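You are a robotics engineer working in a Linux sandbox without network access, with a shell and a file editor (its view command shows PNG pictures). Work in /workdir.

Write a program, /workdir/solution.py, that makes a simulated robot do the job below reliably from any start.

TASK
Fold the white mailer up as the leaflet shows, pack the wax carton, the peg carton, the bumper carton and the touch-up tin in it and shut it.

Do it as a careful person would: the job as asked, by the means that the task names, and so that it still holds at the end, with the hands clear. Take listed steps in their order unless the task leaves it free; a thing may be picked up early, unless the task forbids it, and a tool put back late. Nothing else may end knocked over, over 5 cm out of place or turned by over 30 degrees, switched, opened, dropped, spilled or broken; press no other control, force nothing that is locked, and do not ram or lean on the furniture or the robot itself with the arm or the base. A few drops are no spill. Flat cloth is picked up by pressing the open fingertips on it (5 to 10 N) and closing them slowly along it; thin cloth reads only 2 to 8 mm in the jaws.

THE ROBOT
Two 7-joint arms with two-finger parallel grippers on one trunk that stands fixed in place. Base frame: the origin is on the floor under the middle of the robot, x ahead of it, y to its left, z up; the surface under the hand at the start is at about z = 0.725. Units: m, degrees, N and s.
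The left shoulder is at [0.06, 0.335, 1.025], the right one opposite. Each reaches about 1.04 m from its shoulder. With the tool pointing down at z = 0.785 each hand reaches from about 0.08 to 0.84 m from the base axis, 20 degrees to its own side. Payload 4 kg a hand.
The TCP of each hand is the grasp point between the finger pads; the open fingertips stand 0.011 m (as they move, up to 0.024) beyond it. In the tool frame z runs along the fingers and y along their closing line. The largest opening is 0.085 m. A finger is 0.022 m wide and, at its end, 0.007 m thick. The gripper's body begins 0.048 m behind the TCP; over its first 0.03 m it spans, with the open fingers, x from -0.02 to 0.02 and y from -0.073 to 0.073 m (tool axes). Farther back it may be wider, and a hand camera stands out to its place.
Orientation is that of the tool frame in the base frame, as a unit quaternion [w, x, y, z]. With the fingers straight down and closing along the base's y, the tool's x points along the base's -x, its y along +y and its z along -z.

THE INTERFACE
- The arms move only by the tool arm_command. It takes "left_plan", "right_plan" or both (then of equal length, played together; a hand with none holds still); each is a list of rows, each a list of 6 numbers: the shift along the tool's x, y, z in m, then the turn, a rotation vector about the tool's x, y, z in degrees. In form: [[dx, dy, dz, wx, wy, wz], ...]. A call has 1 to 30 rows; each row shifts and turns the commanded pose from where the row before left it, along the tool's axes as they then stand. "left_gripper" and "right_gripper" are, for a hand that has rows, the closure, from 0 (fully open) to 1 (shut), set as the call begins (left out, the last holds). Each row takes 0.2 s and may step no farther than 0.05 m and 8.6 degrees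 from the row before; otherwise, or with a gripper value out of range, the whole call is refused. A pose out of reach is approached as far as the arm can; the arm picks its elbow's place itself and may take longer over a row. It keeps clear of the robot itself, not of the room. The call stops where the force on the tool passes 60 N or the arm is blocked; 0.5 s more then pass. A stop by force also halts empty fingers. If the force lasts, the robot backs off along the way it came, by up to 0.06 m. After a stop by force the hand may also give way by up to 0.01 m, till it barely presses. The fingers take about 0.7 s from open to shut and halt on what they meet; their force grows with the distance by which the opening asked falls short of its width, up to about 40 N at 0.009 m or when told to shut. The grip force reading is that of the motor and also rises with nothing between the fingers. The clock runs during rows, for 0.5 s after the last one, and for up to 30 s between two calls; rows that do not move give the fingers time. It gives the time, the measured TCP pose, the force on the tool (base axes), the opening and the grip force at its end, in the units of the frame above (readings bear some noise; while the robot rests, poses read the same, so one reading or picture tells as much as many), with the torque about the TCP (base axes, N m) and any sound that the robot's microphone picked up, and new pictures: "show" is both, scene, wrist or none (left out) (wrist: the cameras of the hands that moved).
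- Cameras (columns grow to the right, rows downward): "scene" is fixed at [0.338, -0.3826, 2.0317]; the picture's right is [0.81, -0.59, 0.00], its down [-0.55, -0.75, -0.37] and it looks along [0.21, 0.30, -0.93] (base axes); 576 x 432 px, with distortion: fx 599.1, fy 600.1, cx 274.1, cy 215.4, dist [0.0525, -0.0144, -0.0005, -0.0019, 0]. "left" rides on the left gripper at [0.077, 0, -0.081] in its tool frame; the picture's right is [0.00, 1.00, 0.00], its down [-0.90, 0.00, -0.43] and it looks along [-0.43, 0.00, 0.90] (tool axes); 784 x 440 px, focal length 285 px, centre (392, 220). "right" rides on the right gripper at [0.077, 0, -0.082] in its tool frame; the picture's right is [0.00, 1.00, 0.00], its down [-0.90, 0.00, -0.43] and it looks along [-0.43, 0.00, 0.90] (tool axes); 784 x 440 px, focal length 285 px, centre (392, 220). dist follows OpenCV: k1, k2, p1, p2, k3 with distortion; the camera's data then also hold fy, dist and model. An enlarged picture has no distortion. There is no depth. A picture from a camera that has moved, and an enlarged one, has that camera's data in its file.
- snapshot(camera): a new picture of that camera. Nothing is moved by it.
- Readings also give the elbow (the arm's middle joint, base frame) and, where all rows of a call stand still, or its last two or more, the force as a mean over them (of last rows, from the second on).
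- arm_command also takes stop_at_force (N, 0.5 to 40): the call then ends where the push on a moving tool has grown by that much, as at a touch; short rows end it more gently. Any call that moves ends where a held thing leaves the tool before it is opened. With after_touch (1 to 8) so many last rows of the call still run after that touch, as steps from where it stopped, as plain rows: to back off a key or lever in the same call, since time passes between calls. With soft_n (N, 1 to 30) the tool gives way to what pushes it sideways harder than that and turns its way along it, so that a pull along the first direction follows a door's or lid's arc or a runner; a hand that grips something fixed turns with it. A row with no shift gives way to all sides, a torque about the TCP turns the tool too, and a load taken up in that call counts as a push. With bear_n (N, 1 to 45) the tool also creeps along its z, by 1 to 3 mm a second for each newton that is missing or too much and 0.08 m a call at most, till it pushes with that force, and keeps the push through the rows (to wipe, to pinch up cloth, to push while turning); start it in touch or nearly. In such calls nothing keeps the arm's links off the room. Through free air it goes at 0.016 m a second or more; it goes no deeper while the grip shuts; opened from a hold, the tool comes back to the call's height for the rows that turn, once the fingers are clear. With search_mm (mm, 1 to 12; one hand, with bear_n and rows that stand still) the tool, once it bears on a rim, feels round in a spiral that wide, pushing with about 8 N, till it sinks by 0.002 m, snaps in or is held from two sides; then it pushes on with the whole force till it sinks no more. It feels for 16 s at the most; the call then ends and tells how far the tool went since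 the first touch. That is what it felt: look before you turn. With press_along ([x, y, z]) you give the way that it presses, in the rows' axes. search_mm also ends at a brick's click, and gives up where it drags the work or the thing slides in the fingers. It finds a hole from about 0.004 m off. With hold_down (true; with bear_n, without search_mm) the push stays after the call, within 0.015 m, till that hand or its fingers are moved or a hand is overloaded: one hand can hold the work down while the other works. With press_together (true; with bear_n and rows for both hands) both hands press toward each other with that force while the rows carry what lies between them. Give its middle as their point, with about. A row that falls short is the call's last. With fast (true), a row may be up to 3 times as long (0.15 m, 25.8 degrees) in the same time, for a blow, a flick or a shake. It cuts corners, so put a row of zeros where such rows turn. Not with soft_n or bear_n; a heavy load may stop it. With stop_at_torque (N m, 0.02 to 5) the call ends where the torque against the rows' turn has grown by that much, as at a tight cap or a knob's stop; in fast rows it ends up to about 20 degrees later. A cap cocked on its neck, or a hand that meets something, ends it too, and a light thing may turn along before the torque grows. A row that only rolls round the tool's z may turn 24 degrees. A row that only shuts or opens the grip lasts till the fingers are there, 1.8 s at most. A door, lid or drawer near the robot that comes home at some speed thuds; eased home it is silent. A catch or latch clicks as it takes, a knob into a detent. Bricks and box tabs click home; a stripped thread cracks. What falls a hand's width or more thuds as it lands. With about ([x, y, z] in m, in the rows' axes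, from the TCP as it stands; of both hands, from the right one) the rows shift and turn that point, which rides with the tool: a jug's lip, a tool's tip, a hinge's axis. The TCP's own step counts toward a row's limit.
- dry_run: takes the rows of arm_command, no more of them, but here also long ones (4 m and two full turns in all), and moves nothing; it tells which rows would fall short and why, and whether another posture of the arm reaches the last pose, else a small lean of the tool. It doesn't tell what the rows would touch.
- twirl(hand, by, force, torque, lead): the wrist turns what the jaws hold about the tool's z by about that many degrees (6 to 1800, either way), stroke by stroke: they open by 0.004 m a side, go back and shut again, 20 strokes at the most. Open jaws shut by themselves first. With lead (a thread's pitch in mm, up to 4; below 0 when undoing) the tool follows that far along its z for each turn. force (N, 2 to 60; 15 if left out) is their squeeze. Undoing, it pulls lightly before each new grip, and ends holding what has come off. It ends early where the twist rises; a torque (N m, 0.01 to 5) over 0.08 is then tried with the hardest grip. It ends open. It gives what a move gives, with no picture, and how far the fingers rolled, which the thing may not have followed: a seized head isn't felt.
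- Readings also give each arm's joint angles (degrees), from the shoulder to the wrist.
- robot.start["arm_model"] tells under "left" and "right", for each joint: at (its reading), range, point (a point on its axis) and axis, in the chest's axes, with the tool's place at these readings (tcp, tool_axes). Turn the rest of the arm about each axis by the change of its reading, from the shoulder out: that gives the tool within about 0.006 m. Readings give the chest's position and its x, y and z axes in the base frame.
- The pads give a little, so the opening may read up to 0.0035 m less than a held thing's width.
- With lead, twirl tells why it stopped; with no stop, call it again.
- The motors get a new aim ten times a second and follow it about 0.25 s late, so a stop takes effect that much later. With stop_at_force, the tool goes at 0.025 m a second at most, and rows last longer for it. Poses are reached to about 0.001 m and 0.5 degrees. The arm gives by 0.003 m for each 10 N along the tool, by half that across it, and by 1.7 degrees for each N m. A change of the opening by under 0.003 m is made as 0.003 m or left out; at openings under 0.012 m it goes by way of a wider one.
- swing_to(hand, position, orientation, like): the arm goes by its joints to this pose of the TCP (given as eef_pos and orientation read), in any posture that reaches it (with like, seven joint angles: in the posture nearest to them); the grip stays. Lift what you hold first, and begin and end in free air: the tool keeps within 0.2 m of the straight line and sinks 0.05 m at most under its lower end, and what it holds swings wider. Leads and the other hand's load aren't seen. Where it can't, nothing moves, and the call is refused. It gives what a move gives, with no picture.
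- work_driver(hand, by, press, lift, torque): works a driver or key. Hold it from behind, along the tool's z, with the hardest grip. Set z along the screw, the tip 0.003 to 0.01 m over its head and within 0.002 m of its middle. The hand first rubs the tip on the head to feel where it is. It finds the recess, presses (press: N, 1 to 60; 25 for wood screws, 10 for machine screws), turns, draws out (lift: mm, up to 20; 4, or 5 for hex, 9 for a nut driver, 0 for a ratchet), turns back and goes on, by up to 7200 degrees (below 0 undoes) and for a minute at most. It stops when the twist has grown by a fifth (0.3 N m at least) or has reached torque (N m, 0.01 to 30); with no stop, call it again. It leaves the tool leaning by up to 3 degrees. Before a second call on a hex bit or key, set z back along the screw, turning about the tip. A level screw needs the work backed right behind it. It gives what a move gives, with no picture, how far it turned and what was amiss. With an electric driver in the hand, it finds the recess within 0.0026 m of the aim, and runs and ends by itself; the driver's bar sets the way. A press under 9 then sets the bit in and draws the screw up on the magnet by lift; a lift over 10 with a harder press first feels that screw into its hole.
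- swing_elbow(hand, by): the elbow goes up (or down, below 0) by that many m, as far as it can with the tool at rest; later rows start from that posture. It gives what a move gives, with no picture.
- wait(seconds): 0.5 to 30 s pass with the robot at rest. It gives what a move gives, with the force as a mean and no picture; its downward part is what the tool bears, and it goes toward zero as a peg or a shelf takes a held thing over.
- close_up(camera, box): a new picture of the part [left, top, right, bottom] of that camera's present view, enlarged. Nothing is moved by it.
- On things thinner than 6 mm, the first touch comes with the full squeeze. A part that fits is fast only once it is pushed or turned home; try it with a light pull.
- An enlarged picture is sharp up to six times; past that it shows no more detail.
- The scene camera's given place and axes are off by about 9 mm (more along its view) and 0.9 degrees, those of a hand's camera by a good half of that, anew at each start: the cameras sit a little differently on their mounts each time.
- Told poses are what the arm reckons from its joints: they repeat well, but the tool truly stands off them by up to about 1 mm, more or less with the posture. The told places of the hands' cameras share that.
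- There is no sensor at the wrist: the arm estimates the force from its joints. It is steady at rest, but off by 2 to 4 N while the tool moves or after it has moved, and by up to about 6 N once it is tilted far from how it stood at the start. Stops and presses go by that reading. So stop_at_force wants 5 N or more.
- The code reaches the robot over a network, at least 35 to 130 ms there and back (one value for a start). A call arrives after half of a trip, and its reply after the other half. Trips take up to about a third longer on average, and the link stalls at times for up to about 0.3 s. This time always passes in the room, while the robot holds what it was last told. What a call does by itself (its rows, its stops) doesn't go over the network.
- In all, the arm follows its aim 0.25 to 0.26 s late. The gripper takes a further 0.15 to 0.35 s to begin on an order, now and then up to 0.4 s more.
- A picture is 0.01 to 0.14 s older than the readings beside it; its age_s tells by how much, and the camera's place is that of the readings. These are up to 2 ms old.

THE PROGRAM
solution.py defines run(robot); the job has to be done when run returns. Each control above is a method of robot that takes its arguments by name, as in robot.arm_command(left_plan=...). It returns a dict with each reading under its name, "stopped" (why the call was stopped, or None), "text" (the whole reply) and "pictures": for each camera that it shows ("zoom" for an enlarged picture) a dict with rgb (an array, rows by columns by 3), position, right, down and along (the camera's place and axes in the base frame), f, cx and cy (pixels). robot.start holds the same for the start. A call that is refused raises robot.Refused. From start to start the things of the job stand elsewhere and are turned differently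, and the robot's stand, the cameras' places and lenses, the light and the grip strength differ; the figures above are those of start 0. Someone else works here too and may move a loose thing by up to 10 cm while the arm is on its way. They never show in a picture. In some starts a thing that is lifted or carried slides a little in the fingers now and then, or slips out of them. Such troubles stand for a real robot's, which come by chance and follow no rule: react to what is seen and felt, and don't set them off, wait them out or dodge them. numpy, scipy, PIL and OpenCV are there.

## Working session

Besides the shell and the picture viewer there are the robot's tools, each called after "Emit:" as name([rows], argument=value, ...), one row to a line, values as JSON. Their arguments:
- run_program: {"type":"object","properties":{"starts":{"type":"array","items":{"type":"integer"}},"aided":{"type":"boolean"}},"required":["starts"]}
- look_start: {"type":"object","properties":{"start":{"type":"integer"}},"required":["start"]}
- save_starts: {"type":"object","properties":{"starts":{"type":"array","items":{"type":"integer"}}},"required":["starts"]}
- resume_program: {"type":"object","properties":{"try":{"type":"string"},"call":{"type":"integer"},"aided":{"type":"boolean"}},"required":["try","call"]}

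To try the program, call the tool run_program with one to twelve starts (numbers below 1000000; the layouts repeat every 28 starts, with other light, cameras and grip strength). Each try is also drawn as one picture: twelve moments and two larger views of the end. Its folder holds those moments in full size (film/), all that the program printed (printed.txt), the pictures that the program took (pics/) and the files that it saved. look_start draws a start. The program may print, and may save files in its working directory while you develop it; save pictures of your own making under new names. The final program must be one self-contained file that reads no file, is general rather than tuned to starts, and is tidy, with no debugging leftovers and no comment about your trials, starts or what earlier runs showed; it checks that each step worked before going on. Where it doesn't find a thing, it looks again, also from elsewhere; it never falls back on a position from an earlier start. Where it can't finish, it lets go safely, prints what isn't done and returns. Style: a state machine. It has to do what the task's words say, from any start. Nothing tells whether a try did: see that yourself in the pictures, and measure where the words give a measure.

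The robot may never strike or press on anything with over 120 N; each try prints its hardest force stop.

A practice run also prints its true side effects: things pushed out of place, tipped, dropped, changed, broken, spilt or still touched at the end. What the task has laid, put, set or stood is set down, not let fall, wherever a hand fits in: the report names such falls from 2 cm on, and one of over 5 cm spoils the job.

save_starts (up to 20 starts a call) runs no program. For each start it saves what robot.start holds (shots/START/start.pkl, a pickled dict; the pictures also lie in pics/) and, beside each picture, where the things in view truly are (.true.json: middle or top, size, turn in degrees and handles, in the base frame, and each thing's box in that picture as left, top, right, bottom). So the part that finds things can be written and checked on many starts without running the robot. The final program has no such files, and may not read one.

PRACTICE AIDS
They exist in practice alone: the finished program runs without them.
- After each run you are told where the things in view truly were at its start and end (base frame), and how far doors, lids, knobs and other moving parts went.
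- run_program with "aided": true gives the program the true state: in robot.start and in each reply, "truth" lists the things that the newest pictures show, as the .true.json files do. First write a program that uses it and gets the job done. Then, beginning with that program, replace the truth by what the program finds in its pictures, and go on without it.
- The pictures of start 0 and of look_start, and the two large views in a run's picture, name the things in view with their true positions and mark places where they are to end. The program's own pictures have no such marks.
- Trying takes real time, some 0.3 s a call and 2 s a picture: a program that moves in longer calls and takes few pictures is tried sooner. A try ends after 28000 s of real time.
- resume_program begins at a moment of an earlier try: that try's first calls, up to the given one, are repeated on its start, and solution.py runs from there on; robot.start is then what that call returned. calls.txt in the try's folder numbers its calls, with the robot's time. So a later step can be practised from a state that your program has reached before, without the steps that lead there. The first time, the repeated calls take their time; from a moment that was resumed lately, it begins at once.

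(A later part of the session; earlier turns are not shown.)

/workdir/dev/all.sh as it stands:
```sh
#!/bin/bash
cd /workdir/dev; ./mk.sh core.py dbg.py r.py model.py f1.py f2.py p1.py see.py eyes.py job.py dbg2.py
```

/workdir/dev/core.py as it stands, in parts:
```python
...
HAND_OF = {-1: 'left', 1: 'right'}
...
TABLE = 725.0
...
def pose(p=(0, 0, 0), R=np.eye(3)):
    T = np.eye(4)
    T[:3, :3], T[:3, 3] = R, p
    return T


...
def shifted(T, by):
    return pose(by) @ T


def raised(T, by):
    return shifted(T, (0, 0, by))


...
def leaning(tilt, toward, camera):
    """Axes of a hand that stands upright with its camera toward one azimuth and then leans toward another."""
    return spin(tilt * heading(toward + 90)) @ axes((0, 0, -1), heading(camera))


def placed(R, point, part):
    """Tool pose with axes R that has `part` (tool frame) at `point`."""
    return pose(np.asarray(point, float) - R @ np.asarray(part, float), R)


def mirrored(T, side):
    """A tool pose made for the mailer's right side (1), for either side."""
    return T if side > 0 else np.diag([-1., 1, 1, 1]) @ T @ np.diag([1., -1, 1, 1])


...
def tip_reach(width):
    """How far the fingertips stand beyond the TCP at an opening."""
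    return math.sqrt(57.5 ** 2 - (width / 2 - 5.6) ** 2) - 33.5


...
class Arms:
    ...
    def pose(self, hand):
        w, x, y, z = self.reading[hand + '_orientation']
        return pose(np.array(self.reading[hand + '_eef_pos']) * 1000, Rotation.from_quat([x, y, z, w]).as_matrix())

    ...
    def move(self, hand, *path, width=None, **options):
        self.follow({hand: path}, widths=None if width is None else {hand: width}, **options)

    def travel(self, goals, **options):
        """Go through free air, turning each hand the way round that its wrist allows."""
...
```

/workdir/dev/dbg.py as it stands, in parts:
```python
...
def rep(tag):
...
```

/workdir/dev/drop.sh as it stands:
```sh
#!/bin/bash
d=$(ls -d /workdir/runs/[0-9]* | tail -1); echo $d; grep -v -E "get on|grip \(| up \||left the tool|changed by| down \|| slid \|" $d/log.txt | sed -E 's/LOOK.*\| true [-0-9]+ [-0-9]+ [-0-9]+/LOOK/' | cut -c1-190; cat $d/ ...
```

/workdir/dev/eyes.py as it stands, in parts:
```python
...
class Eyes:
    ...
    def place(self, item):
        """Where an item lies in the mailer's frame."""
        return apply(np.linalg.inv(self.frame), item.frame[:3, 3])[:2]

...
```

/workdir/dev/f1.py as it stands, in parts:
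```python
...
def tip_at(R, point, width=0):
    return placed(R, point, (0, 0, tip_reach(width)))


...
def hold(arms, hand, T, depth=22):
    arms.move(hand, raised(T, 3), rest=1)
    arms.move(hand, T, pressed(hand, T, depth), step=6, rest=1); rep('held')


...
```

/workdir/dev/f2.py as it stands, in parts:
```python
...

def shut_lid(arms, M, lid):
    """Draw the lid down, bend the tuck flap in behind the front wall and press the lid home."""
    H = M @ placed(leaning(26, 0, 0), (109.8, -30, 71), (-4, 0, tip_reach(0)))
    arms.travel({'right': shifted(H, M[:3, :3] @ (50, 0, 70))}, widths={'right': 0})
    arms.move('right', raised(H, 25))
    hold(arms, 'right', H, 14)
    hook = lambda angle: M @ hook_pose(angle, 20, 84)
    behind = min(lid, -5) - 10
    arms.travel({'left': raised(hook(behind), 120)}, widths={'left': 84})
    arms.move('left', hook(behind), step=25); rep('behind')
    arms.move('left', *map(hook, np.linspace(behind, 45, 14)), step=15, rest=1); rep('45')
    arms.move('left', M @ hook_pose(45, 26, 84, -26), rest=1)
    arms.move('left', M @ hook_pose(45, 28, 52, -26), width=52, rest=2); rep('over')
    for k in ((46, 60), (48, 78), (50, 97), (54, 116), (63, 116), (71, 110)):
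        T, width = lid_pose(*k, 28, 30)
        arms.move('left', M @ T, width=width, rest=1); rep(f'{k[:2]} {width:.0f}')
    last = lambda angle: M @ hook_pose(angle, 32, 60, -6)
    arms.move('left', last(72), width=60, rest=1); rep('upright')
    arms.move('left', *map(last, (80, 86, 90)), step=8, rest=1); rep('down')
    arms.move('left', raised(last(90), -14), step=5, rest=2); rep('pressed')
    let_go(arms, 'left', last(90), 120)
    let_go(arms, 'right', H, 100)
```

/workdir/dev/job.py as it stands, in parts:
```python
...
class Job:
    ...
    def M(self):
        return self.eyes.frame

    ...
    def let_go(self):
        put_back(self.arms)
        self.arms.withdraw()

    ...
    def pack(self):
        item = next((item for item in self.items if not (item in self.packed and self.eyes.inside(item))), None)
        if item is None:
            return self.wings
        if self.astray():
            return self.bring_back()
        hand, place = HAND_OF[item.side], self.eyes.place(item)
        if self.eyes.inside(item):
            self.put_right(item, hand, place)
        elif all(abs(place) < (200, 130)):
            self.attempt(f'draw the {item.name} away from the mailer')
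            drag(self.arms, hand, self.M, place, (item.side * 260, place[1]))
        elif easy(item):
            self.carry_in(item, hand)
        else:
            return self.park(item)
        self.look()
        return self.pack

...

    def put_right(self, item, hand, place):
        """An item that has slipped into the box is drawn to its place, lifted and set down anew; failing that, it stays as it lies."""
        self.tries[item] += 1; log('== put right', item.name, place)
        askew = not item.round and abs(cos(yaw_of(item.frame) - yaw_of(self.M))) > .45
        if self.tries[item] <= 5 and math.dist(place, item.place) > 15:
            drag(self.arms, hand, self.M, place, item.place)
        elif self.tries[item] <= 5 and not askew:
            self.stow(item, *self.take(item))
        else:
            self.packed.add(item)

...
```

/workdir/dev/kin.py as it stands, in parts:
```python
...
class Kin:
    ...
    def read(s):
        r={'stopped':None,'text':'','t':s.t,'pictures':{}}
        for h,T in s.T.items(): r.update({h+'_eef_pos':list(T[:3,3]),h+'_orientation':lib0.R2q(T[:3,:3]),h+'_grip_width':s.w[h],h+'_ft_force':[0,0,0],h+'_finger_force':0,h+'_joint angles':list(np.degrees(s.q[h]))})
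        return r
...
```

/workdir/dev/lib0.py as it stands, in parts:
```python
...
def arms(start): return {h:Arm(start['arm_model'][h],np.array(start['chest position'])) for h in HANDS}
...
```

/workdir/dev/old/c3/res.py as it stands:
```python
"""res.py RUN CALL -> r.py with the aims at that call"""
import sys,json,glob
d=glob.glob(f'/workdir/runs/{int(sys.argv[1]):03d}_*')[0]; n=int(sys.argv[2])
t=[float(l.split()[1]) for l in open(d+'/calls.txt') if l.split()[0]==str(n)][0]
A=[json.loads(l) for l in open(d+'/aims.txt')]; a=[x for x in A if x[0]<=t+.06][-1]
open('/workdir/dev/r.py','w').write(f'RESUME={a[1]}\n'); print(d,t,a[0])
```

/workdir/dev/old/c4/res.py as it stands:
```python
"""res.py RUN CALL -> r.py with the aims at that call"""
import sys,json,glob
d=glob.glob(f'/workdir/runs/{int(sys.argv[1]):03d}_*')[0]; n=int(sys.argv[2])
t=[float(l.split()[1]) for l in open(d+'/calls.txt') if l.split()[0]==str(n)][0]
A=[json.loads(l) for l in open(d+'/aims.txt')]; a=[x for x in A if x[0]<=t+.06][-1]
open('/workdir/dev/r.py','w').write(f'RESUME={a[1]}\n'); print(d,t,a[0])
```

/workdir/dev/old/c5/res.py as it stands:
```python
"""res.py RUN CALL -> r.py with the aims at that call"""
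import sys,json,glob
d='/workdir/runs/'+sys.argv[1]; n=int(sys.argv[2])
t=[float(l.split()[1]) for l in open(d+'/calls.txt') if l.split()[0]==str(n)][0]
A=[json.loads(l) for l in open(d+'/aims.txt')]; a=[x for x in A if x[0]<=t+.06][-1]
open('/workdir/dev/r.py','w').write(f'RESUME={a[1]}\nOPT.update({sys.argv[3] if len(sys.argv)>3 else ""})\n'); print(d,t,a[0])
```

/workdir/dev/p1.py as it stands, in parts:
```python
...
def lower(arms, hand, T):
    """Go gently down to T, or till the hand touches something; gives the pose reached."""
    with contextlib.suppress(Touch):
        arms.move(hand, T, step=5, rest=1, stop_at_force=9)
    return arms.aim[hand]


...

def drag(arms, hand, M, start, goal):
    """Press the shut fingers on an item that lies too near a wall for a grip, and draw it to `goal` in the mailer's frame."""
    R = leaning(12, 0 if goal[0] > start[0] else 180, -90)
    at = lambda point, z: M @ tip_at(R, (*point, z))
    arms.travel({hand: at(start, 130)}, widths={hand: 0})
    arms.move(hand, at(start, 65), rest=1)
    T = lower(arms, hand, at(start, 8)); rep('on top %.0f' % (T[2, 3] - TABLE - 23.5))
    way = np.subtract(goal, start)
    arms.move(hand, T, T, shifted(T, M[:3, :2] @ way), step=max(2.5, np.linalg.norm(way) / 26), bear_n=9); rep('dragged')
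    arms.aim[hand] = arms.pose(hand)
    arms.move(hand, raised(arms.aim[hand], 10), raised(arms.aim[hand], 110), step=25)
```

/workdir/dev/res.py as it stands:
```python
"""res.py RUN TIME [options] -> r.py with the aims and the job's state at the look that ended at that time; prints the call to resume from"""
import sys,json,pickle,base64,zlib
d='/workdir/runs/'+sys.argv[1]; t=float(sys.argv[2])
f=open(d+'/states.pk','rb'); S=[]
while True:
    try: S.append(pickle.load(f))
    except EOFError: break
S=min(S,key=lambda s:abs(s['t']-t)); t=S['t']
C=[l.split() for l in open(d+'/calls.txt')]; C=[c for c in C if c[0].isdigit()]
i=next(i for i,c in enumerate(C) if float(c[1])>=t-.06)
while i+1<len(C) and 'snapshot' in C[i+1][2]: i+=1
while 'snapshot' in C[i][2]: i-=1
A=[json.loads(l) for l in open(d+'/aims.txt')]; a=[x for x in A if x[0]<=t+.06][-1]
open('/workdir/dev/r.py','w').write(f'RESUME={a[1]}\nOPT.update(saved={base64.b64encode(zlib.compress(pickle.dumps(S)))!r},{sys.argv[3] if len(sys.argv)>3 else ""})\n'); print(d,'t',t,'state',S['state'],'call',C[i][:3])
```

```bash
/workdir/dev/drop.sh
```

```text
/workdir/runs/055_start103
== pack the wax carton 1
552 FIND wax(772,290,30) peg(578,383,134) bum(734,-360,-26) tou(600,-341,0)
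DROPPED at 72
!! TROUBLE the load is not in the fingers
580 LOOK wax@(-71,0,91)
== put right wax carton [-71.3   0. ]
  588 on top 21 | l:w0.0/28 thud
  592 dragged | l:w0.0/28 d[3,0,8] 
603 LOOK wax@(-71,0,100)
== put right wax carton [-70.8   0.3]
  615 on top 20 | l:w0.0/25 
  620 dragged | l:w0.0/25 d[6,0,17] F[-6,0,6] 
MISS left [3.1 0.1]
629 LOOK
== put right wax carton [-73.6   0.1]
  638 on top 20 | l:w0.0/28 
  642 dragged | l:w0.0/28 d[6,-1,18] F[-9,-2,11] 
MISS left [6.8 0.4]
   swing left [-64.5, 63.4, -94.7, 102.9, 26.1, 54.8, 69.4]
654 LOOK
== put right wax carton [-72.7  -0.1]
  666 on top 21 | l:w0.0/25 
  670 dragged | l:w0.0/25 d[5,-1,18] F[-4,1,5] 
MISS left [3.7 0.5]
680 LOOK wax@(-71,-1,83) TRUE wax[-79, -3, 11]270/0
== put right wax carton [-71.1  -0.9]
  688 on top 21 | l:w0.0/26 
  692 dragged | l:w0.0/27 d[7,-2,18] F[-7,-1,14] 
MISS left [7.  0.4]
   swing left [-64.7, 56.0, -86.2, 102.8, 13.3, 51.5, 81.6]
704 LOOK
== put right wax carton [-70.6  -0.8]
712 LOOK TRUE wax[-77, -2, 11]270/0
== pack the peg carton 1
DROPPED at 70
!! TROUBLE the load is not in the fingers
751 LOOK TRUE wax[-77, -2, 11]270/0 peg@(-23,-1,-86)
== put right peg carton [-22.6  -0.5]
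  759 on top 24 | l:w0.0/25 thud
  764 dragged | l:w0.0/25 F[-9,2,10] 
MISS left [8.  0.4]
   swing left [-60.9, 76.1, -108.5, 103.3, 44.3, 64.1, 52.3]
778 LOOK RFE=90 wax@(-70,-1,100) TRUE wax[-78, -3, 11]271/0 peg@(-22,0,-90)
== bring the mailer back to the work place 1
  790 wall | l:w9.6/35 
  797 left | l:w42.4 
805 LOOK RFE=90 wax@(-72,-1,85) peg@(-23,0,-86)
== put right peg carton [-22.7   0.2]
  813 on top 24 | l:w0.0/28 
  818 dragged | l:w0.0/28 d[1,-3,0] F[-6,0,11] 
MISS left [6.7 0.3]
   swing left [-60.2, 39.6, -64.1, 103.1, -16.1, 52.6, 109.4]
832 LOOK wax@(-72,-2,100) TRUE wax[-79, -3, 11]271/0 peg@(-18,0,-86)
== put right peg carton [-17.8   0.1]
  843 on top 23 | r:w0.0/25 
  848 dragged | r:w0.0/25 d[5,-1,0] F[-7,-1,12] 
MISS right [5.9 0.7]
   swing right [-66.3, 62.0, -95.8, 105.7, 27.1, 52.6, 66.2]
860 LOOK RFE=90 wax@(-72,-2,81) TRUE wax[-79, -4, 11]271/0 peg@(-17,-1,-87)
== bring the mailer back to the work place 2
  871 wall | l:w9.6/35 
  878 left | l:w42.4 
886 LOOK RFE=90 wax@(-71,-2,84) TRUE wax[-79, -4, 11]270/0 peg@(-17,-1,-84)
== put right peg carton [-17.4  -0.7]
  894 on top 24 | l:w0.0/28 
  899 dragged | l:w0.0/28 F[-4,1,12] 
MISS left [7.3 0.3]
   swing left [-56.1, 35.2, -55.3, 103.0, -23.9, 55.2, 117.1]
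913 LOOK wax@(-73,-3,99) TRUE wax[-80, -5, 11]270/0 peg@(-13,-1,-87)
== put right peg carton [-12.8  -0.7]
  926 on top 23 | r:w0.0/28 
  930 dragged | r:w0.0/28 d[7,-1,0] F[-7,0,11] 
MISS right [7.2 0.7]
   swing right [-67.1, 53.4, -86.3, 105.9, 12.1, 49.0, 81.0]
942 LOOK RFE=90 wax@(-72,-3,100) TRUE wax[-80, -5, 11]270/0 peg@(-13,-1,-87)
== bring the mailer back to the work place 3
  953 wall | l:w9.6/35 
  960 left | l:w42.4 
968 LOOK RFE=90 wax@(-73,-4,100) TRUE wax[-80, -4, 11]270/0 peg@(-12,-0,-88)
== put right peg carton [-12.4  -0.3]
976 LOOK
== pack the bumper carton 1
DROPPED at 65
!! TROUBLE the load is not in the fingers
1010 LOOK TRUE wax[-80, -5, 11]270/0 bum@(60,18,89)
== put right bumper carton [59.6 18. ]
  1018 on top 21 | r:w0.0/28 thud
  1025 dragged | r:w0.0/28 d[-4,-3,0] F[4,-2,11] 
MISS right [7.  0.5]
   swing right [-67.1, 55.6, -87.9, 106.0, 14.4, 49.1, 78.9]
1037 LOOK wax@(-73,-5,83) peg@(-13,-2,-89) bum@(58,18,90)
== bring the mailer back to the work place 4
  1049 wall | l:w9.6/35 
  1055 left | l:w42.4 
1063 LOOK wax@(-72,-5,100) TRUE wax[-80, -7, 11]270/0 peg@(-14,-1,-89) bum@(54,19,88)
== put right bumper carton [54.1 18.6]
  1072 on top 22 | r:w0.0/26 
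  1077 dragged | r:w0.0/26 d[-4,-1,0] F[6,-3,12] 
MISS right [7.2 0.4]
   swing right [-67.1, 55.0, -87.3, 106.3, 13.4, 48.6, 79.8]
1089 LOOK wax@(-73,-6,82) peg@(-14,-2,-87) bum@(53,18,92)
== bring the mailer back to the work place 5
  1100 wall | l:w9.6/35 
  1107 left | l:w42.4 
1114 LOOK wax@(-72,-6,81) peg@(-14,-2,-86) bum@(49,19,90)
== put right bumper carton [49.1 19. ]
  1123 on top 22 | r:w0.0/28 
  1128 dragged | r:w0.0/24 F[4,-3,12] 
MISS right [7.  0.1]
   swing right [-67.0, 54.6, -87.0, 106.1, 13.1, 48.7, 80.2]
1140 LOOK wax@(-73,-7,83) peg@(-13,-2,-86) bum@(47,19,91)
== put right bumper carton [46.9 19.3]
  1153 on top 22 | r:w0.0/28 
  1158 dragged | r:w0.0/28 d[-3,0,0] F[5,1,10] 
MISS right [6.6 0.3]
   swing right [-66.9, 55.4, -87.9, 105.9, 14.4, 49.0, 78.9]
1170 LOOK wax@(-73,-8,100) TRUE wax[-80, -10, 11]270/0 peg@(-13,-2,-84) bum@(46,19,91)
== bring the mailer back to the work place 6
  1181 wall | l:w9.6/35 
  1188 left | l:w42.4 
1196 LOOK wax@(-73,-7,81) TRUE wax[-80, -10, 11]270/0 peg@(-16,-2,-84) bum@(42,19,90)
== put right bumper carton [41.9 19.1]
  1204 on top 21 | r:w0.0/26 
  1208 dragged | r:w0.0/27 d[-3,0,0] F[5,-2,11] 
MISS right [6.2 0.3]
   swing right [-67.2, 54.8, -87.6, 106.3, 13.5, 48.6, 79.3]
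1220 LOOK wax@(-72,-9,81) TRUE wax[-80, -10, 11]271/0 peg@(-15,-3,-84) bum@(40,20,92)
== put right bumper carton [39.8 19.9]
1232 LOOK RFE=90 TRUE wax[-80, -10, 11]271/0
== pack the touch-up tin 1
DROPPED at 45
!! TROUBLE the load is not in the fingers
1264 LOOK TRUE wax[-80, -11, 11]270/0 tou@(40,-36,91) TRUE tou[40, -37, 24]126/23
== put right touch-up tin [ 39.8 -36.1]
STOP out of reach, approached as far as the arm can: row 6 (row 6: the arm would meet
!! TROUBLE out of reach, approached as far as the arm can: row 6 (row 6: the arm would meet the other arm; short by 0.022 m and 3.0 degrees)
1281 LOOK TRUE wax[-80, -11, 11]270/0 TRUE tou[40, -37, 24]126/23
== put right touch-up tin [ 39.2 -35.4]
STOP out of reach, approached as far as the arm can: row 6 (row 6: the arm would meet
!! TROUBLE out of reach, approached as far as the arm can: row 6 (row 6: the arm would meet the other arm; short by 0.023 m and 3.0 degrees)
1298 LOOK TRUE wax[-79, -11, 11]270/0 TRUE tou[40, -37, 24]126/23
== put right touch-up tin [ 39.7 -35.9]
STOP out of reach, approached as far as the arm can: row 6 (row 6: the arm would meet
!! TROUBLE out of reach, approached as far as the arm can: row 6 (row 6: the arm would meet the other arm; short by 0.021 m and 3.0 degrees)
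1315 LOOK TRUE wax[-80, -11, 11]270/0 TRUE tou[40, -37, 24]126/23
== put right touch-up tin [ 39.6 -36.1]
STOP out of reach, approached as far as the arm can: row 6 (row 6: the arm would meet
!! TROUBLE out of reach, approached as far as the arm can: row 6 (row 6: the arm would meet the other arm; short by 0.021 m and 3.0 degrees)
1331 LOOK TRUE wax[-80, -11, 11]270/0 TRUE tou[40, -37, 24]126/23
== put right touch-up tin [ 40.  -36.2]
STOP out of reach, approached as far as the arm can: row 6 (row 6: the arm would meet
!! TROUBLE out of reach, approached as far as the arm can: row 6 (row 6: the arm would meet the other arm; short by 0.022 m and 3.0 degrees)
1348 LOOK TRUE wax[-80, -11, 11]270/0 TRUE tou[40, -37, 24]126/23
== put right touch-up tin [ 39.9 -35.8]
1356 LOOK TRUE wax[-80, -10, 11]270/0 TRUE tou[39, -37, 24]126/23
END 9 troubles, state None
```

```bash
cd /workdir/dev; python3 res.py 052_start104 700 "first=lambda job:(job.arms.call('wait',seconds=1),setattr(job,'state',None))"; ./all.sh
```

```text
/workdir/runs/052_start104 t 700.1 state pack call ['369', '700.1', 's']
built
```

Emit:
resume_program(try="052_start104", call=369, aided=true)

```text
start 104: the program ran to its end; ended at 702 s after 1 calls; force stops 0; side effects: none; picture: runs/056_start104/film.png
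truly, at the start (base frame, m): white mailer middle [0.564, -0.109, 0.726], turned -72.0 degrees; wax carton middle [0.494, 0.231, 0.733], turned -50.0 degrees; white mailer inside top [0.568, -0.108, 0.728], turned -72.0 degrees; peg carton middle [0.644, 0.168, 0.735], turned -61.0 degrees; bumper carton middle [0.72, -0.381, 0.734], turned 60.0 degrees; touch-up tin middle [0.488, -0.456, 0.737], turned 159.0 degrees; white mailer left inner wall middle [0.499, 0.097, 0.726], turned to 0.0 degrees (shut 90.0, open 0.0); white mailer left wall top middle [0.51, 0.062, 0.726], turned to 0.0 degrees (shut 90.0, open 0.0); white mailer left outer wall middle [0.521, 0.026, 0.726], turned to 0.0 degrees (shut 90.0, open 0.0); white mailer right front ear middle [0.51, -0.268, 0.726], turned to -0.0 degrees (shut 90.0, open 0.0); white mailer left back ear middle [0.618, 0.049, 0.726], turned to 0.0 degrees (shut 90.0, open 0.0); white mailer left front ear middle [0.429, -0.011, 0.726], turned to -0.0 degrees (shut 90.0, open 0.0); white mailer right inner wall middle [0.629, -0.316, 0.726], turned to 0.0 degrees (shut 90.0, open 0.0); white mailer right wall top middle [0.618, -0.281, 0.726], turned to 0.0 degrees (shut 90.0, open 0.0); white mailer right outer wall middle [0.607, -0.245, 0.726], turned to 0.0 degrees (shut 90.0, open 0.0); white mailer left lid wing middle [0.718, 0.068, 0.726], turned to 0.0 degrees (shut 90.0, open 0.0)
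truly, at the end (base frame, m): white mailer middle [0.507, -0.005, 0.726], turned -91.0 degrees; wax carton middle [0.513, 0.06, 0.736], turned -179.0 degrees; white mailer inside top [0.511, -0.005, 0.728], turned -91.0 degrees; peg carton middle [0.511, -0.069, 0.738], turned 178.0 degrees; bumper carton middle [0.476, -0.305, 0.734], turned 179.0 degrees; touch-up tin middle [0.488, -0.456, 0.737], turned 159.0 degrees; white mailer tuck flap middle [0.626, -0.007, 0.946], turned to 0.0 degrees (shut 90.0, open 0.0); white mailer right lid wing middle [0.591, -0.129, 0.858], turned to 5.5 degrees (shut 90.0, open 0.0); white mailer left lid wing middle [0.596, 0.116, 0.857], turned to 0.1 degrees (shut 90.0, open 0.0); white mailer lid middle [0.594, -0.006, 0.856], turned to -20.0 degrees (shut 90.0, open 0.0); white mailer right wall top middle [0.506, -0.11, 0.794], turned to 94.0 degrees (shut 90.0, open 0.0); white mailer left wall top middle [0.509, 0.1, 0.794], turned to 92.0 degrees (shut 90.0, open 0.0); white mailer right front ear middle [0.469, -0.11, 0.76], turned to 89.6 degrees (shut 90.0, open 0.0); white mailer left front ear middle [0.472, 0.101, 0.76], turned to 89.6 degrees (shut 90.0, open 0.0); white mailer right outer wall middle [0.506, -0.113, 0.761], turned to 89.6 degrees (shut 90.0, open 0.0); white mailer left outer wall middle [0.509, 0.104, 0.761], turned to 89.6 degrees (shut 90.0, open 0.0)
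truly, parts that move: white mailer left inner wall turns from 90 (shut) to 0 (open) degrees: 0 at the start, 0 to 112.2 on the way, 87.4 at the end; white mailer left wall top turns from 90 (shut) to 0 (open) degrees: 0 at the start, -0.1 to 93.9 on the way, 92 at the end; white mailer left outer wall turns from 90 (shut) to 0 (open) degrees: 0 at the start, -0.5 to 90.3 on the way, 89.6 at the end; white mailer right front ear turns from 90 (shut) to 0 (open) degrees: -0 at the start, -76.6 to 157.5 on the way, 89.6 at the end; white mailer left back ear turns from 90 (shut) to 0 (open) degrees: 0 at the start, -39.7 to 155.6 on the way, 89.6 at the end; white mailer left front ear turns from 90 (shut) to 0 (open) degrees: -0 at the start, -76.6 to 157.4 on the way, 89.6 at the end; white mailer right inner wall turns from 90 (shut) to 0 (open) degrees: 0 at the start, 0 to 107.6 on the way, 85.4 at the end; white mailer right wall top turns from 90 (shut) to 0 (open) degrees: 0 at the start, -0.1 to 98.7 on the way, 94 at the end
```

```bash
cd /workdir/dev; python3 - <<'E'
def sub(f,a,b):
    s=open(f).read(); assert s.count(a)==1,(f,a,s.count(a)); open(f,'w').write(s.replace(a,b))
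s=open('p1.py').read()
s=s[:s.index('def drag(')]+'''def drag(arms, M, start, goal):
    """While one hand holds the box, the other presses on an item too near a side wall for a grip and draws it to `goal`, bit by bit."""
    side, way = (1 if start[0] > 0 else -1), np.sign(goal[0] - start[0])
    hand = HAND_OF[side]
    at = lambda point, z: M @ tip_at(leaning(12, 90 - 90 * way, -90), (point[0] - 10 * way, point[1], z))
    H = hold_box(arms, M, -side)
    arms.travel({hand: at(start, 130)}, widths={hand: 0})
    arms.move(hand, at(start, 65), rest=1)
    points = np.linspace(start, goal, math.ceil(math.dist(start, goal) / 25) + 1)
    for a, b in zip(points, points[1:]):
        T = raised(lower(arms, hand, at(a, 10)), -4); rep('on top %.0f' % (T[2, 3] - TABLE - 19.5))
        end = shifted(T, M[:3, :2] @ (b - a))
        arms.move(hand, T, end, step=6, rest=1); rep('dragged')
        arms.move(hand, raised(end, 12), step=6)
    arms.move(hand, at(goal, 130), step=25)
    let_go(arms, HAND_OF[-side], H, 100)
'''
open('p1.py','w').write(s)
sub('f2.py','''def shut_lid(arms, M, lid):
    """Draw the lid down, bend the tuck flap in behind the front wall and press the lid home."""
    H = M @ placed(leaning(26, 0, 0), (109.8, -30, 71), (-4, 0, tip_reach(0)))
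    arms.travel({'right': shifted(H, M[:3, :3] @ (50, 0, 70))}, widths={'right': 0})
    arms.move('right', raised(H, 25))
    hold(arms, 'right', H, 14)
''','''def hold_box(arms, M, side):
    """Press on the top of a side wall, the hand leaning out of the way; gives its pose."""
    hand, H = HAND_OF[side], M @ mirrored(placed(leaning(26, 0, 0), (109.8, -30, 71), (-4, 0, tip_reach(0))), side)
    arms.travel({hand: shifted(H, M[:3, :3] @ (side * 50, 0, 70))}, widths={hand: 0})
    arms.move(hand, raised(H, 25))
    hold(arms, hand, H, 14)
    return H


def shut_lid(arms, M, lid):
    """Draw the lid down, bend the tuck flap in behind the front wall and press the lid home."""
    H = hold_box(arms, M, 1)
''')
sub('job.py',"drag(self.arms, hand, self.M, place, (item.side * 260, place[1]))","drag(self.arms, self.M, place, (np.sign(place[0]) * 240, place[1]))")
sub('job.py','''        if self.tries[item] <= 5 and math.dist(place, item.place) > 15:
            drag(self.arms, hand, self.M, place, item.place)
        elif self.tries[item] <= 5 and not askew:
''','''        if self.tries[item] <= 4 and abs(place[0]) > abs(item.place[0]) + 8:
            drag(self.arms, self.M, place, item.place)
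        elif self.tries[item] <= 4 and not askew:
''')
sub('job.py',"def put_right(self, item, hand, place)","def put_right(self, item, place)")
sub('job.py',"self.put_right(item, hand, place)","self.put_right(item, place)")
E
python3 res.py 052_start103 548 "start='pack', drops=dict(wax=72,peg=70,bum=65,tou=140), first=lambda job:setattr(job,'wings',None)"; ./all.sh
```

```text
/workdir/runs/052_start103 t 547.6 state roll_sides call ['280', '547.6', 's']
built
```

Emit:
resume_program(try="052_start103", call=280, aided=true)

```text
start 103: the program ran to its end; ended at 1177 s after 378 calls; force stops 0; side effects: kit wax was dropped, not set down; kit pins was dropped, not set down; wax carton was let fall 9 cm into its place; peg carton was let fall 9 cm into its place; picture: runs/057_start103/film.png
truly, at the start (base frame, m): white mailer middle [0.571, -0.002, 0.726], turned -98.0 degrees; wax carton middle [0.772, 0.29, 0.733], turned -150.0 degrees; white mailer inside top [0.575, -0.003, 0.728], turned -98.0 degrees; peg carton middle [0.577, 0.382, 0.735], turned -46.0 degrees; bumper carton middle [0.733, -0.36, 0.734], turned 154.0 degrees; touch-up tin middle [0.618, -0.316, 0.737], turned 24.0 degrees; white mailer left front ear middle [0.491, 0.145, 0.726], turned to -0.0 degrees (shut 90.0, open 0.0); white mailer left wall top middle [0.595, 0.176, 0.726], turned to 0.0 degrees (shut 90.0, open 0.0); white mailer left inner wall middle [0.6, 0.212, 0.726], turned to 0.0 degrees (shut 90.0, open 0.0); white mailer left outer wall middle [0.59, 0.139, 0.726], turned to 0.0 degrees (shut 90.0, open 0.0); white mailer right inner wall middle [0.542, -0.217, 0.726], turned to 0.0 degrees (shut 90.0, open 0.0); white mailer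 right wall top middle [0.547, -0.181, 0.726], turned to 0.0 degrees (shut 90.0, open 0.0); white mailer right outer wall middle [0.552, -0.144, 0.726], turned to 0.0 degrees (shut 90.0, open 0.0); white mailer right front ear middle [0.454, -0.123, 0.726], turned to -0.0 degrees (shut 90.0, open 0.0); white mailer front wall middle [0.471, 0.011, 0.726], turned to 0.0 degrees (shut 90.0, open 0.0); white mailer left back ear middle [0.687, 0.118, 0.726], turned to 0.0 degrees (shut 90.0, open 0.0)
truly, at the end (base frame, m): white mailer middle [0.507, -0.002, 0.726], turned -92.0 degrees; wax carton middle [0.51, 0.075, 0.736], turned -179.0 degrees; white mailer inside top [0.511, -0.002, 0.728], turned -92.0 degrees; peg carton middle [0.507, 0.032, 0.738], turned -179.0 degrees; bumper carton middle [0.538, -0.015, 0.737], turned -178.0 degrees; touch-up tin middle [0.476, -0.005, 0.753], turned 20.0 degrees; white mailer tuck flap middle [0.632, -0.007, 0.944], turned to 0.0 degrees (shut 90.0, open 0.0); white mailer right lid wing middle [0.591, -0.127, 0.857], turned to 5.9 degrees (shut 90.0, open 0.0); white mailer left lid wing middle [0.603, 0.117, 0.856], turned to 0.1 degrees (shut 90.0, open 0.0); white mailer right wall top middle [0.503, -0.107, 0.794], turned to 92.8 degrees (shut 90.0, open 0.0); white mailer left wall top middle [0.511, 0.103, 0.795], turned to 89.7 degrees (shut 90.0, open 0.0); white mailer lid middle [0.597, -0.005, 0.855], turned to -21.5 degrees (shut 90.0, open 0.0); white mailer right outer wall middle [0.503, -0.11, 0.761], turned to 89.6 degrees (shut 90.0, open 0.0); white mailer right inner wall middle [0.503, -0.103, 0.761], turned to 86.6 degrees (shut 90.0, open 0.0); white mailer left outer wall middle [0.512, 0.107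, 0.761], turned to 89.6 degrees (shut 90.0, open 0.0); white mailer left inner wall middle [0.511, 0.1, 0.761], turned to 89.7 degrees (shut 90.0, open 0.0)
truly, parts that move: white mailer left front ear turns from 90 (shut) to 0 (open) degrees: -0 at the start, -0 to 89.6 on the way, 89.6 at the end; white mailer left wall top turns from 90 (shut) to 0 (open) degrees: 0 at the start, 0 to 90.1 on the way, 89.7 at the end; white mailer left inner wall turns from 90 (shut) to 0 (open) degrees: 0 at the start, 0 to 89.7 on the way, 89.7 at the end; white mailer left outer wall turns from 90 (shut) to 0 (open) degrees: 0 at the start, 0 to 89.8 on the way, 89.6 at the end; white mailer right inner wall turns from 90 (shut) to 0 (open) degrees: 0 at the start, 0 to 86.6 on the way, 86.6 at the end; white mailer right wall top turns from 90 (shut) to 0 (open) degrees: 0 at the start, 0 to 93 on the way, 92.8 at the end; white mailer right outer wall turns from 90 (shut) to 0 (open) degrees: 0 at the start, 0 to 90.3 on the way, 89.6 at the end; white mailer right front ear turns from 90 (shut) to 0 (open) degrees: -0 at the start, -0 to 89.6 on the way, 89.6 at the end
```

```bash
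/workdir/dev/drop.sh | grep -v -E "on top|held" | cut -c1-140
```

```text
/workdir/runs/057_start103
== pack the wax carton 1
MISS left [2.2 0.3]
552 FIND wax(772,290,30) peg(578,383,134) bum(734,-360,-26) tou(600,-341,0)
DROPPED at 72
!! TROUBLE the load is not in the fingers
582 LOOK wax@(-66,1,100)
== put right wax carton [-66.4   1. ]
  604 dragged | l:w0.0/25 d[1,-1,-4] F[-5,0,6] r:w0.0/25 d[1,-4,-11] F[2,0,23] 
  609 dragged | l:w0.0/25 d[1,-2,-4] F[-6,3,9] r:w0.0/25 d[1,-4,-11] F[2,2,24] 
624 LOOK wax@(-43,5,84)
== put right wax carton [-42.6   5.1]
  645 dragged | l:w0.0/27 d[3,-1,-4] F[-6,3,8] r:w0.0/25 d[1,-4,-11] F[2,0,24] 
659 LOOK wax@(-35,4,84)
== put right wax carton [-34.6   4.4]
693 LOOK LFE=90 wax@(-66,2,93)
== pack the peg carton 1
DROPPED at 70
!! TROUBLE the load is not in the fingers
732 LOOK peg@(-20,-1,-87)
== put right peg carton [-20.5  -1.2]
756 LOOK
== put right peg carton [-19.7  -0.7]
780 LOOK
== put right peg carton [-20.5  -1.3]
804 LOOK LFE=90
== put right peg carton [-20.1  -0.8]
827 LOOK LFE=90 wax@(-60,2,101)
== put right peg carton [-20.2  -0.8]
836 LOOK wax@(-66,2,90)
== pack the bumper carton 1
DROPPED at 65
!! TROUBLE the load is not in the fingers
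870 LOOK bum@(60,19,93)
== put right bumper carton [60.2 19.4]
  892 dragged | l:w0.0/25 d[-2,-5,-13] F[1,-2,25] r:w0.0/28 d[-3,-2,-4] F[4,0,6] 
  897 dragged | l:w0.0/25 d[-2,-5,-13] F[0,2,23] r:w0.0/26 d[-1,-1,-4] F[5,-2,6] 
  902 dragged | l:w0.0/25 d[-1,-4,-12] F[0,0,24] r:w0.0/27 d[-2,0,-4] F[5,-2,7] 
MISS right [2.7 0.5]
916 LOOK peg@(-28,-0,-83) bum@(20,32,96)
== put right bumper carton [19.8 31.9]
  937 dragged | l:w0.0/25 d[-2,-5,-12] F[-1,2,23] r:w0.0/26 d[-2,-2,-4] F[5,0,6] 
951 LOOK
== put right bumper carton [15.  32.3]
  973 dragged | l:w0.0/24 d[-1,-5,-12] F[-1,-1,21] r:w0.0/28 d[-3,-1,-4] F[5,0,6] 
987 LOOK peg@(-34,-1,-84) bum@(13,32,98)
== put right bumper carton [13.1 31.7]
  1008 dragged | l:w0.0/25 d[-2,-4,-13] F[-1,0,23] r:w0.0/28 d[-2,-1,-4] F[5,0,7] 
1022 LOOK
== put right bumper carton [13.3 32.1]
1031 LOOK
== pack the touch-up tin 1
DROPPED at 140
!! TROUBLE the load is not in the fingers
1064 LOOK tou(508,-154,0)
== draw the touch-up tin away from the mailer 1
  1085 dragged | l:w0.0/25 d[-2,-4,-12] F[-2,0,23] r:w0.0/28 d[1,-2,-4] F[-1,0,8] 
  1090 dragged | l:w0.0/25 d[-1,-4,-12] F[0,2,22] r:w0.0/28 d[4,0,-4] F[-5,-1,7] 
  1095 dragged | l:w0.0/25 d[-1,-4,-12] F[0,-2,23] r:w0.0/28 d[1,-1,-4] F[-1,1,6] 
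  1101 dragged | l:w0.0/25 d[-1,-4,-12] F[-1,-2,25] r:w0.0/28 d[1,-1,-4] F[-3,0,8] 
1115 LOOK TRUE wax[-77, 0, 11]-87/0 tou(506,-242,0)
== pack the touch-up tin 2
!! TROUBLE the load is not in the fingers
1142 LOOK TRUE wax[-77, 0, 11]-87/0
== pack the touch-up tin 3
1177 LOOK TRUE wax[-77, 0, 11]-87/0 tou@(4,-30,92) TRUE tou[4, -31, 28]112/40
END 9 troubles, state None
```

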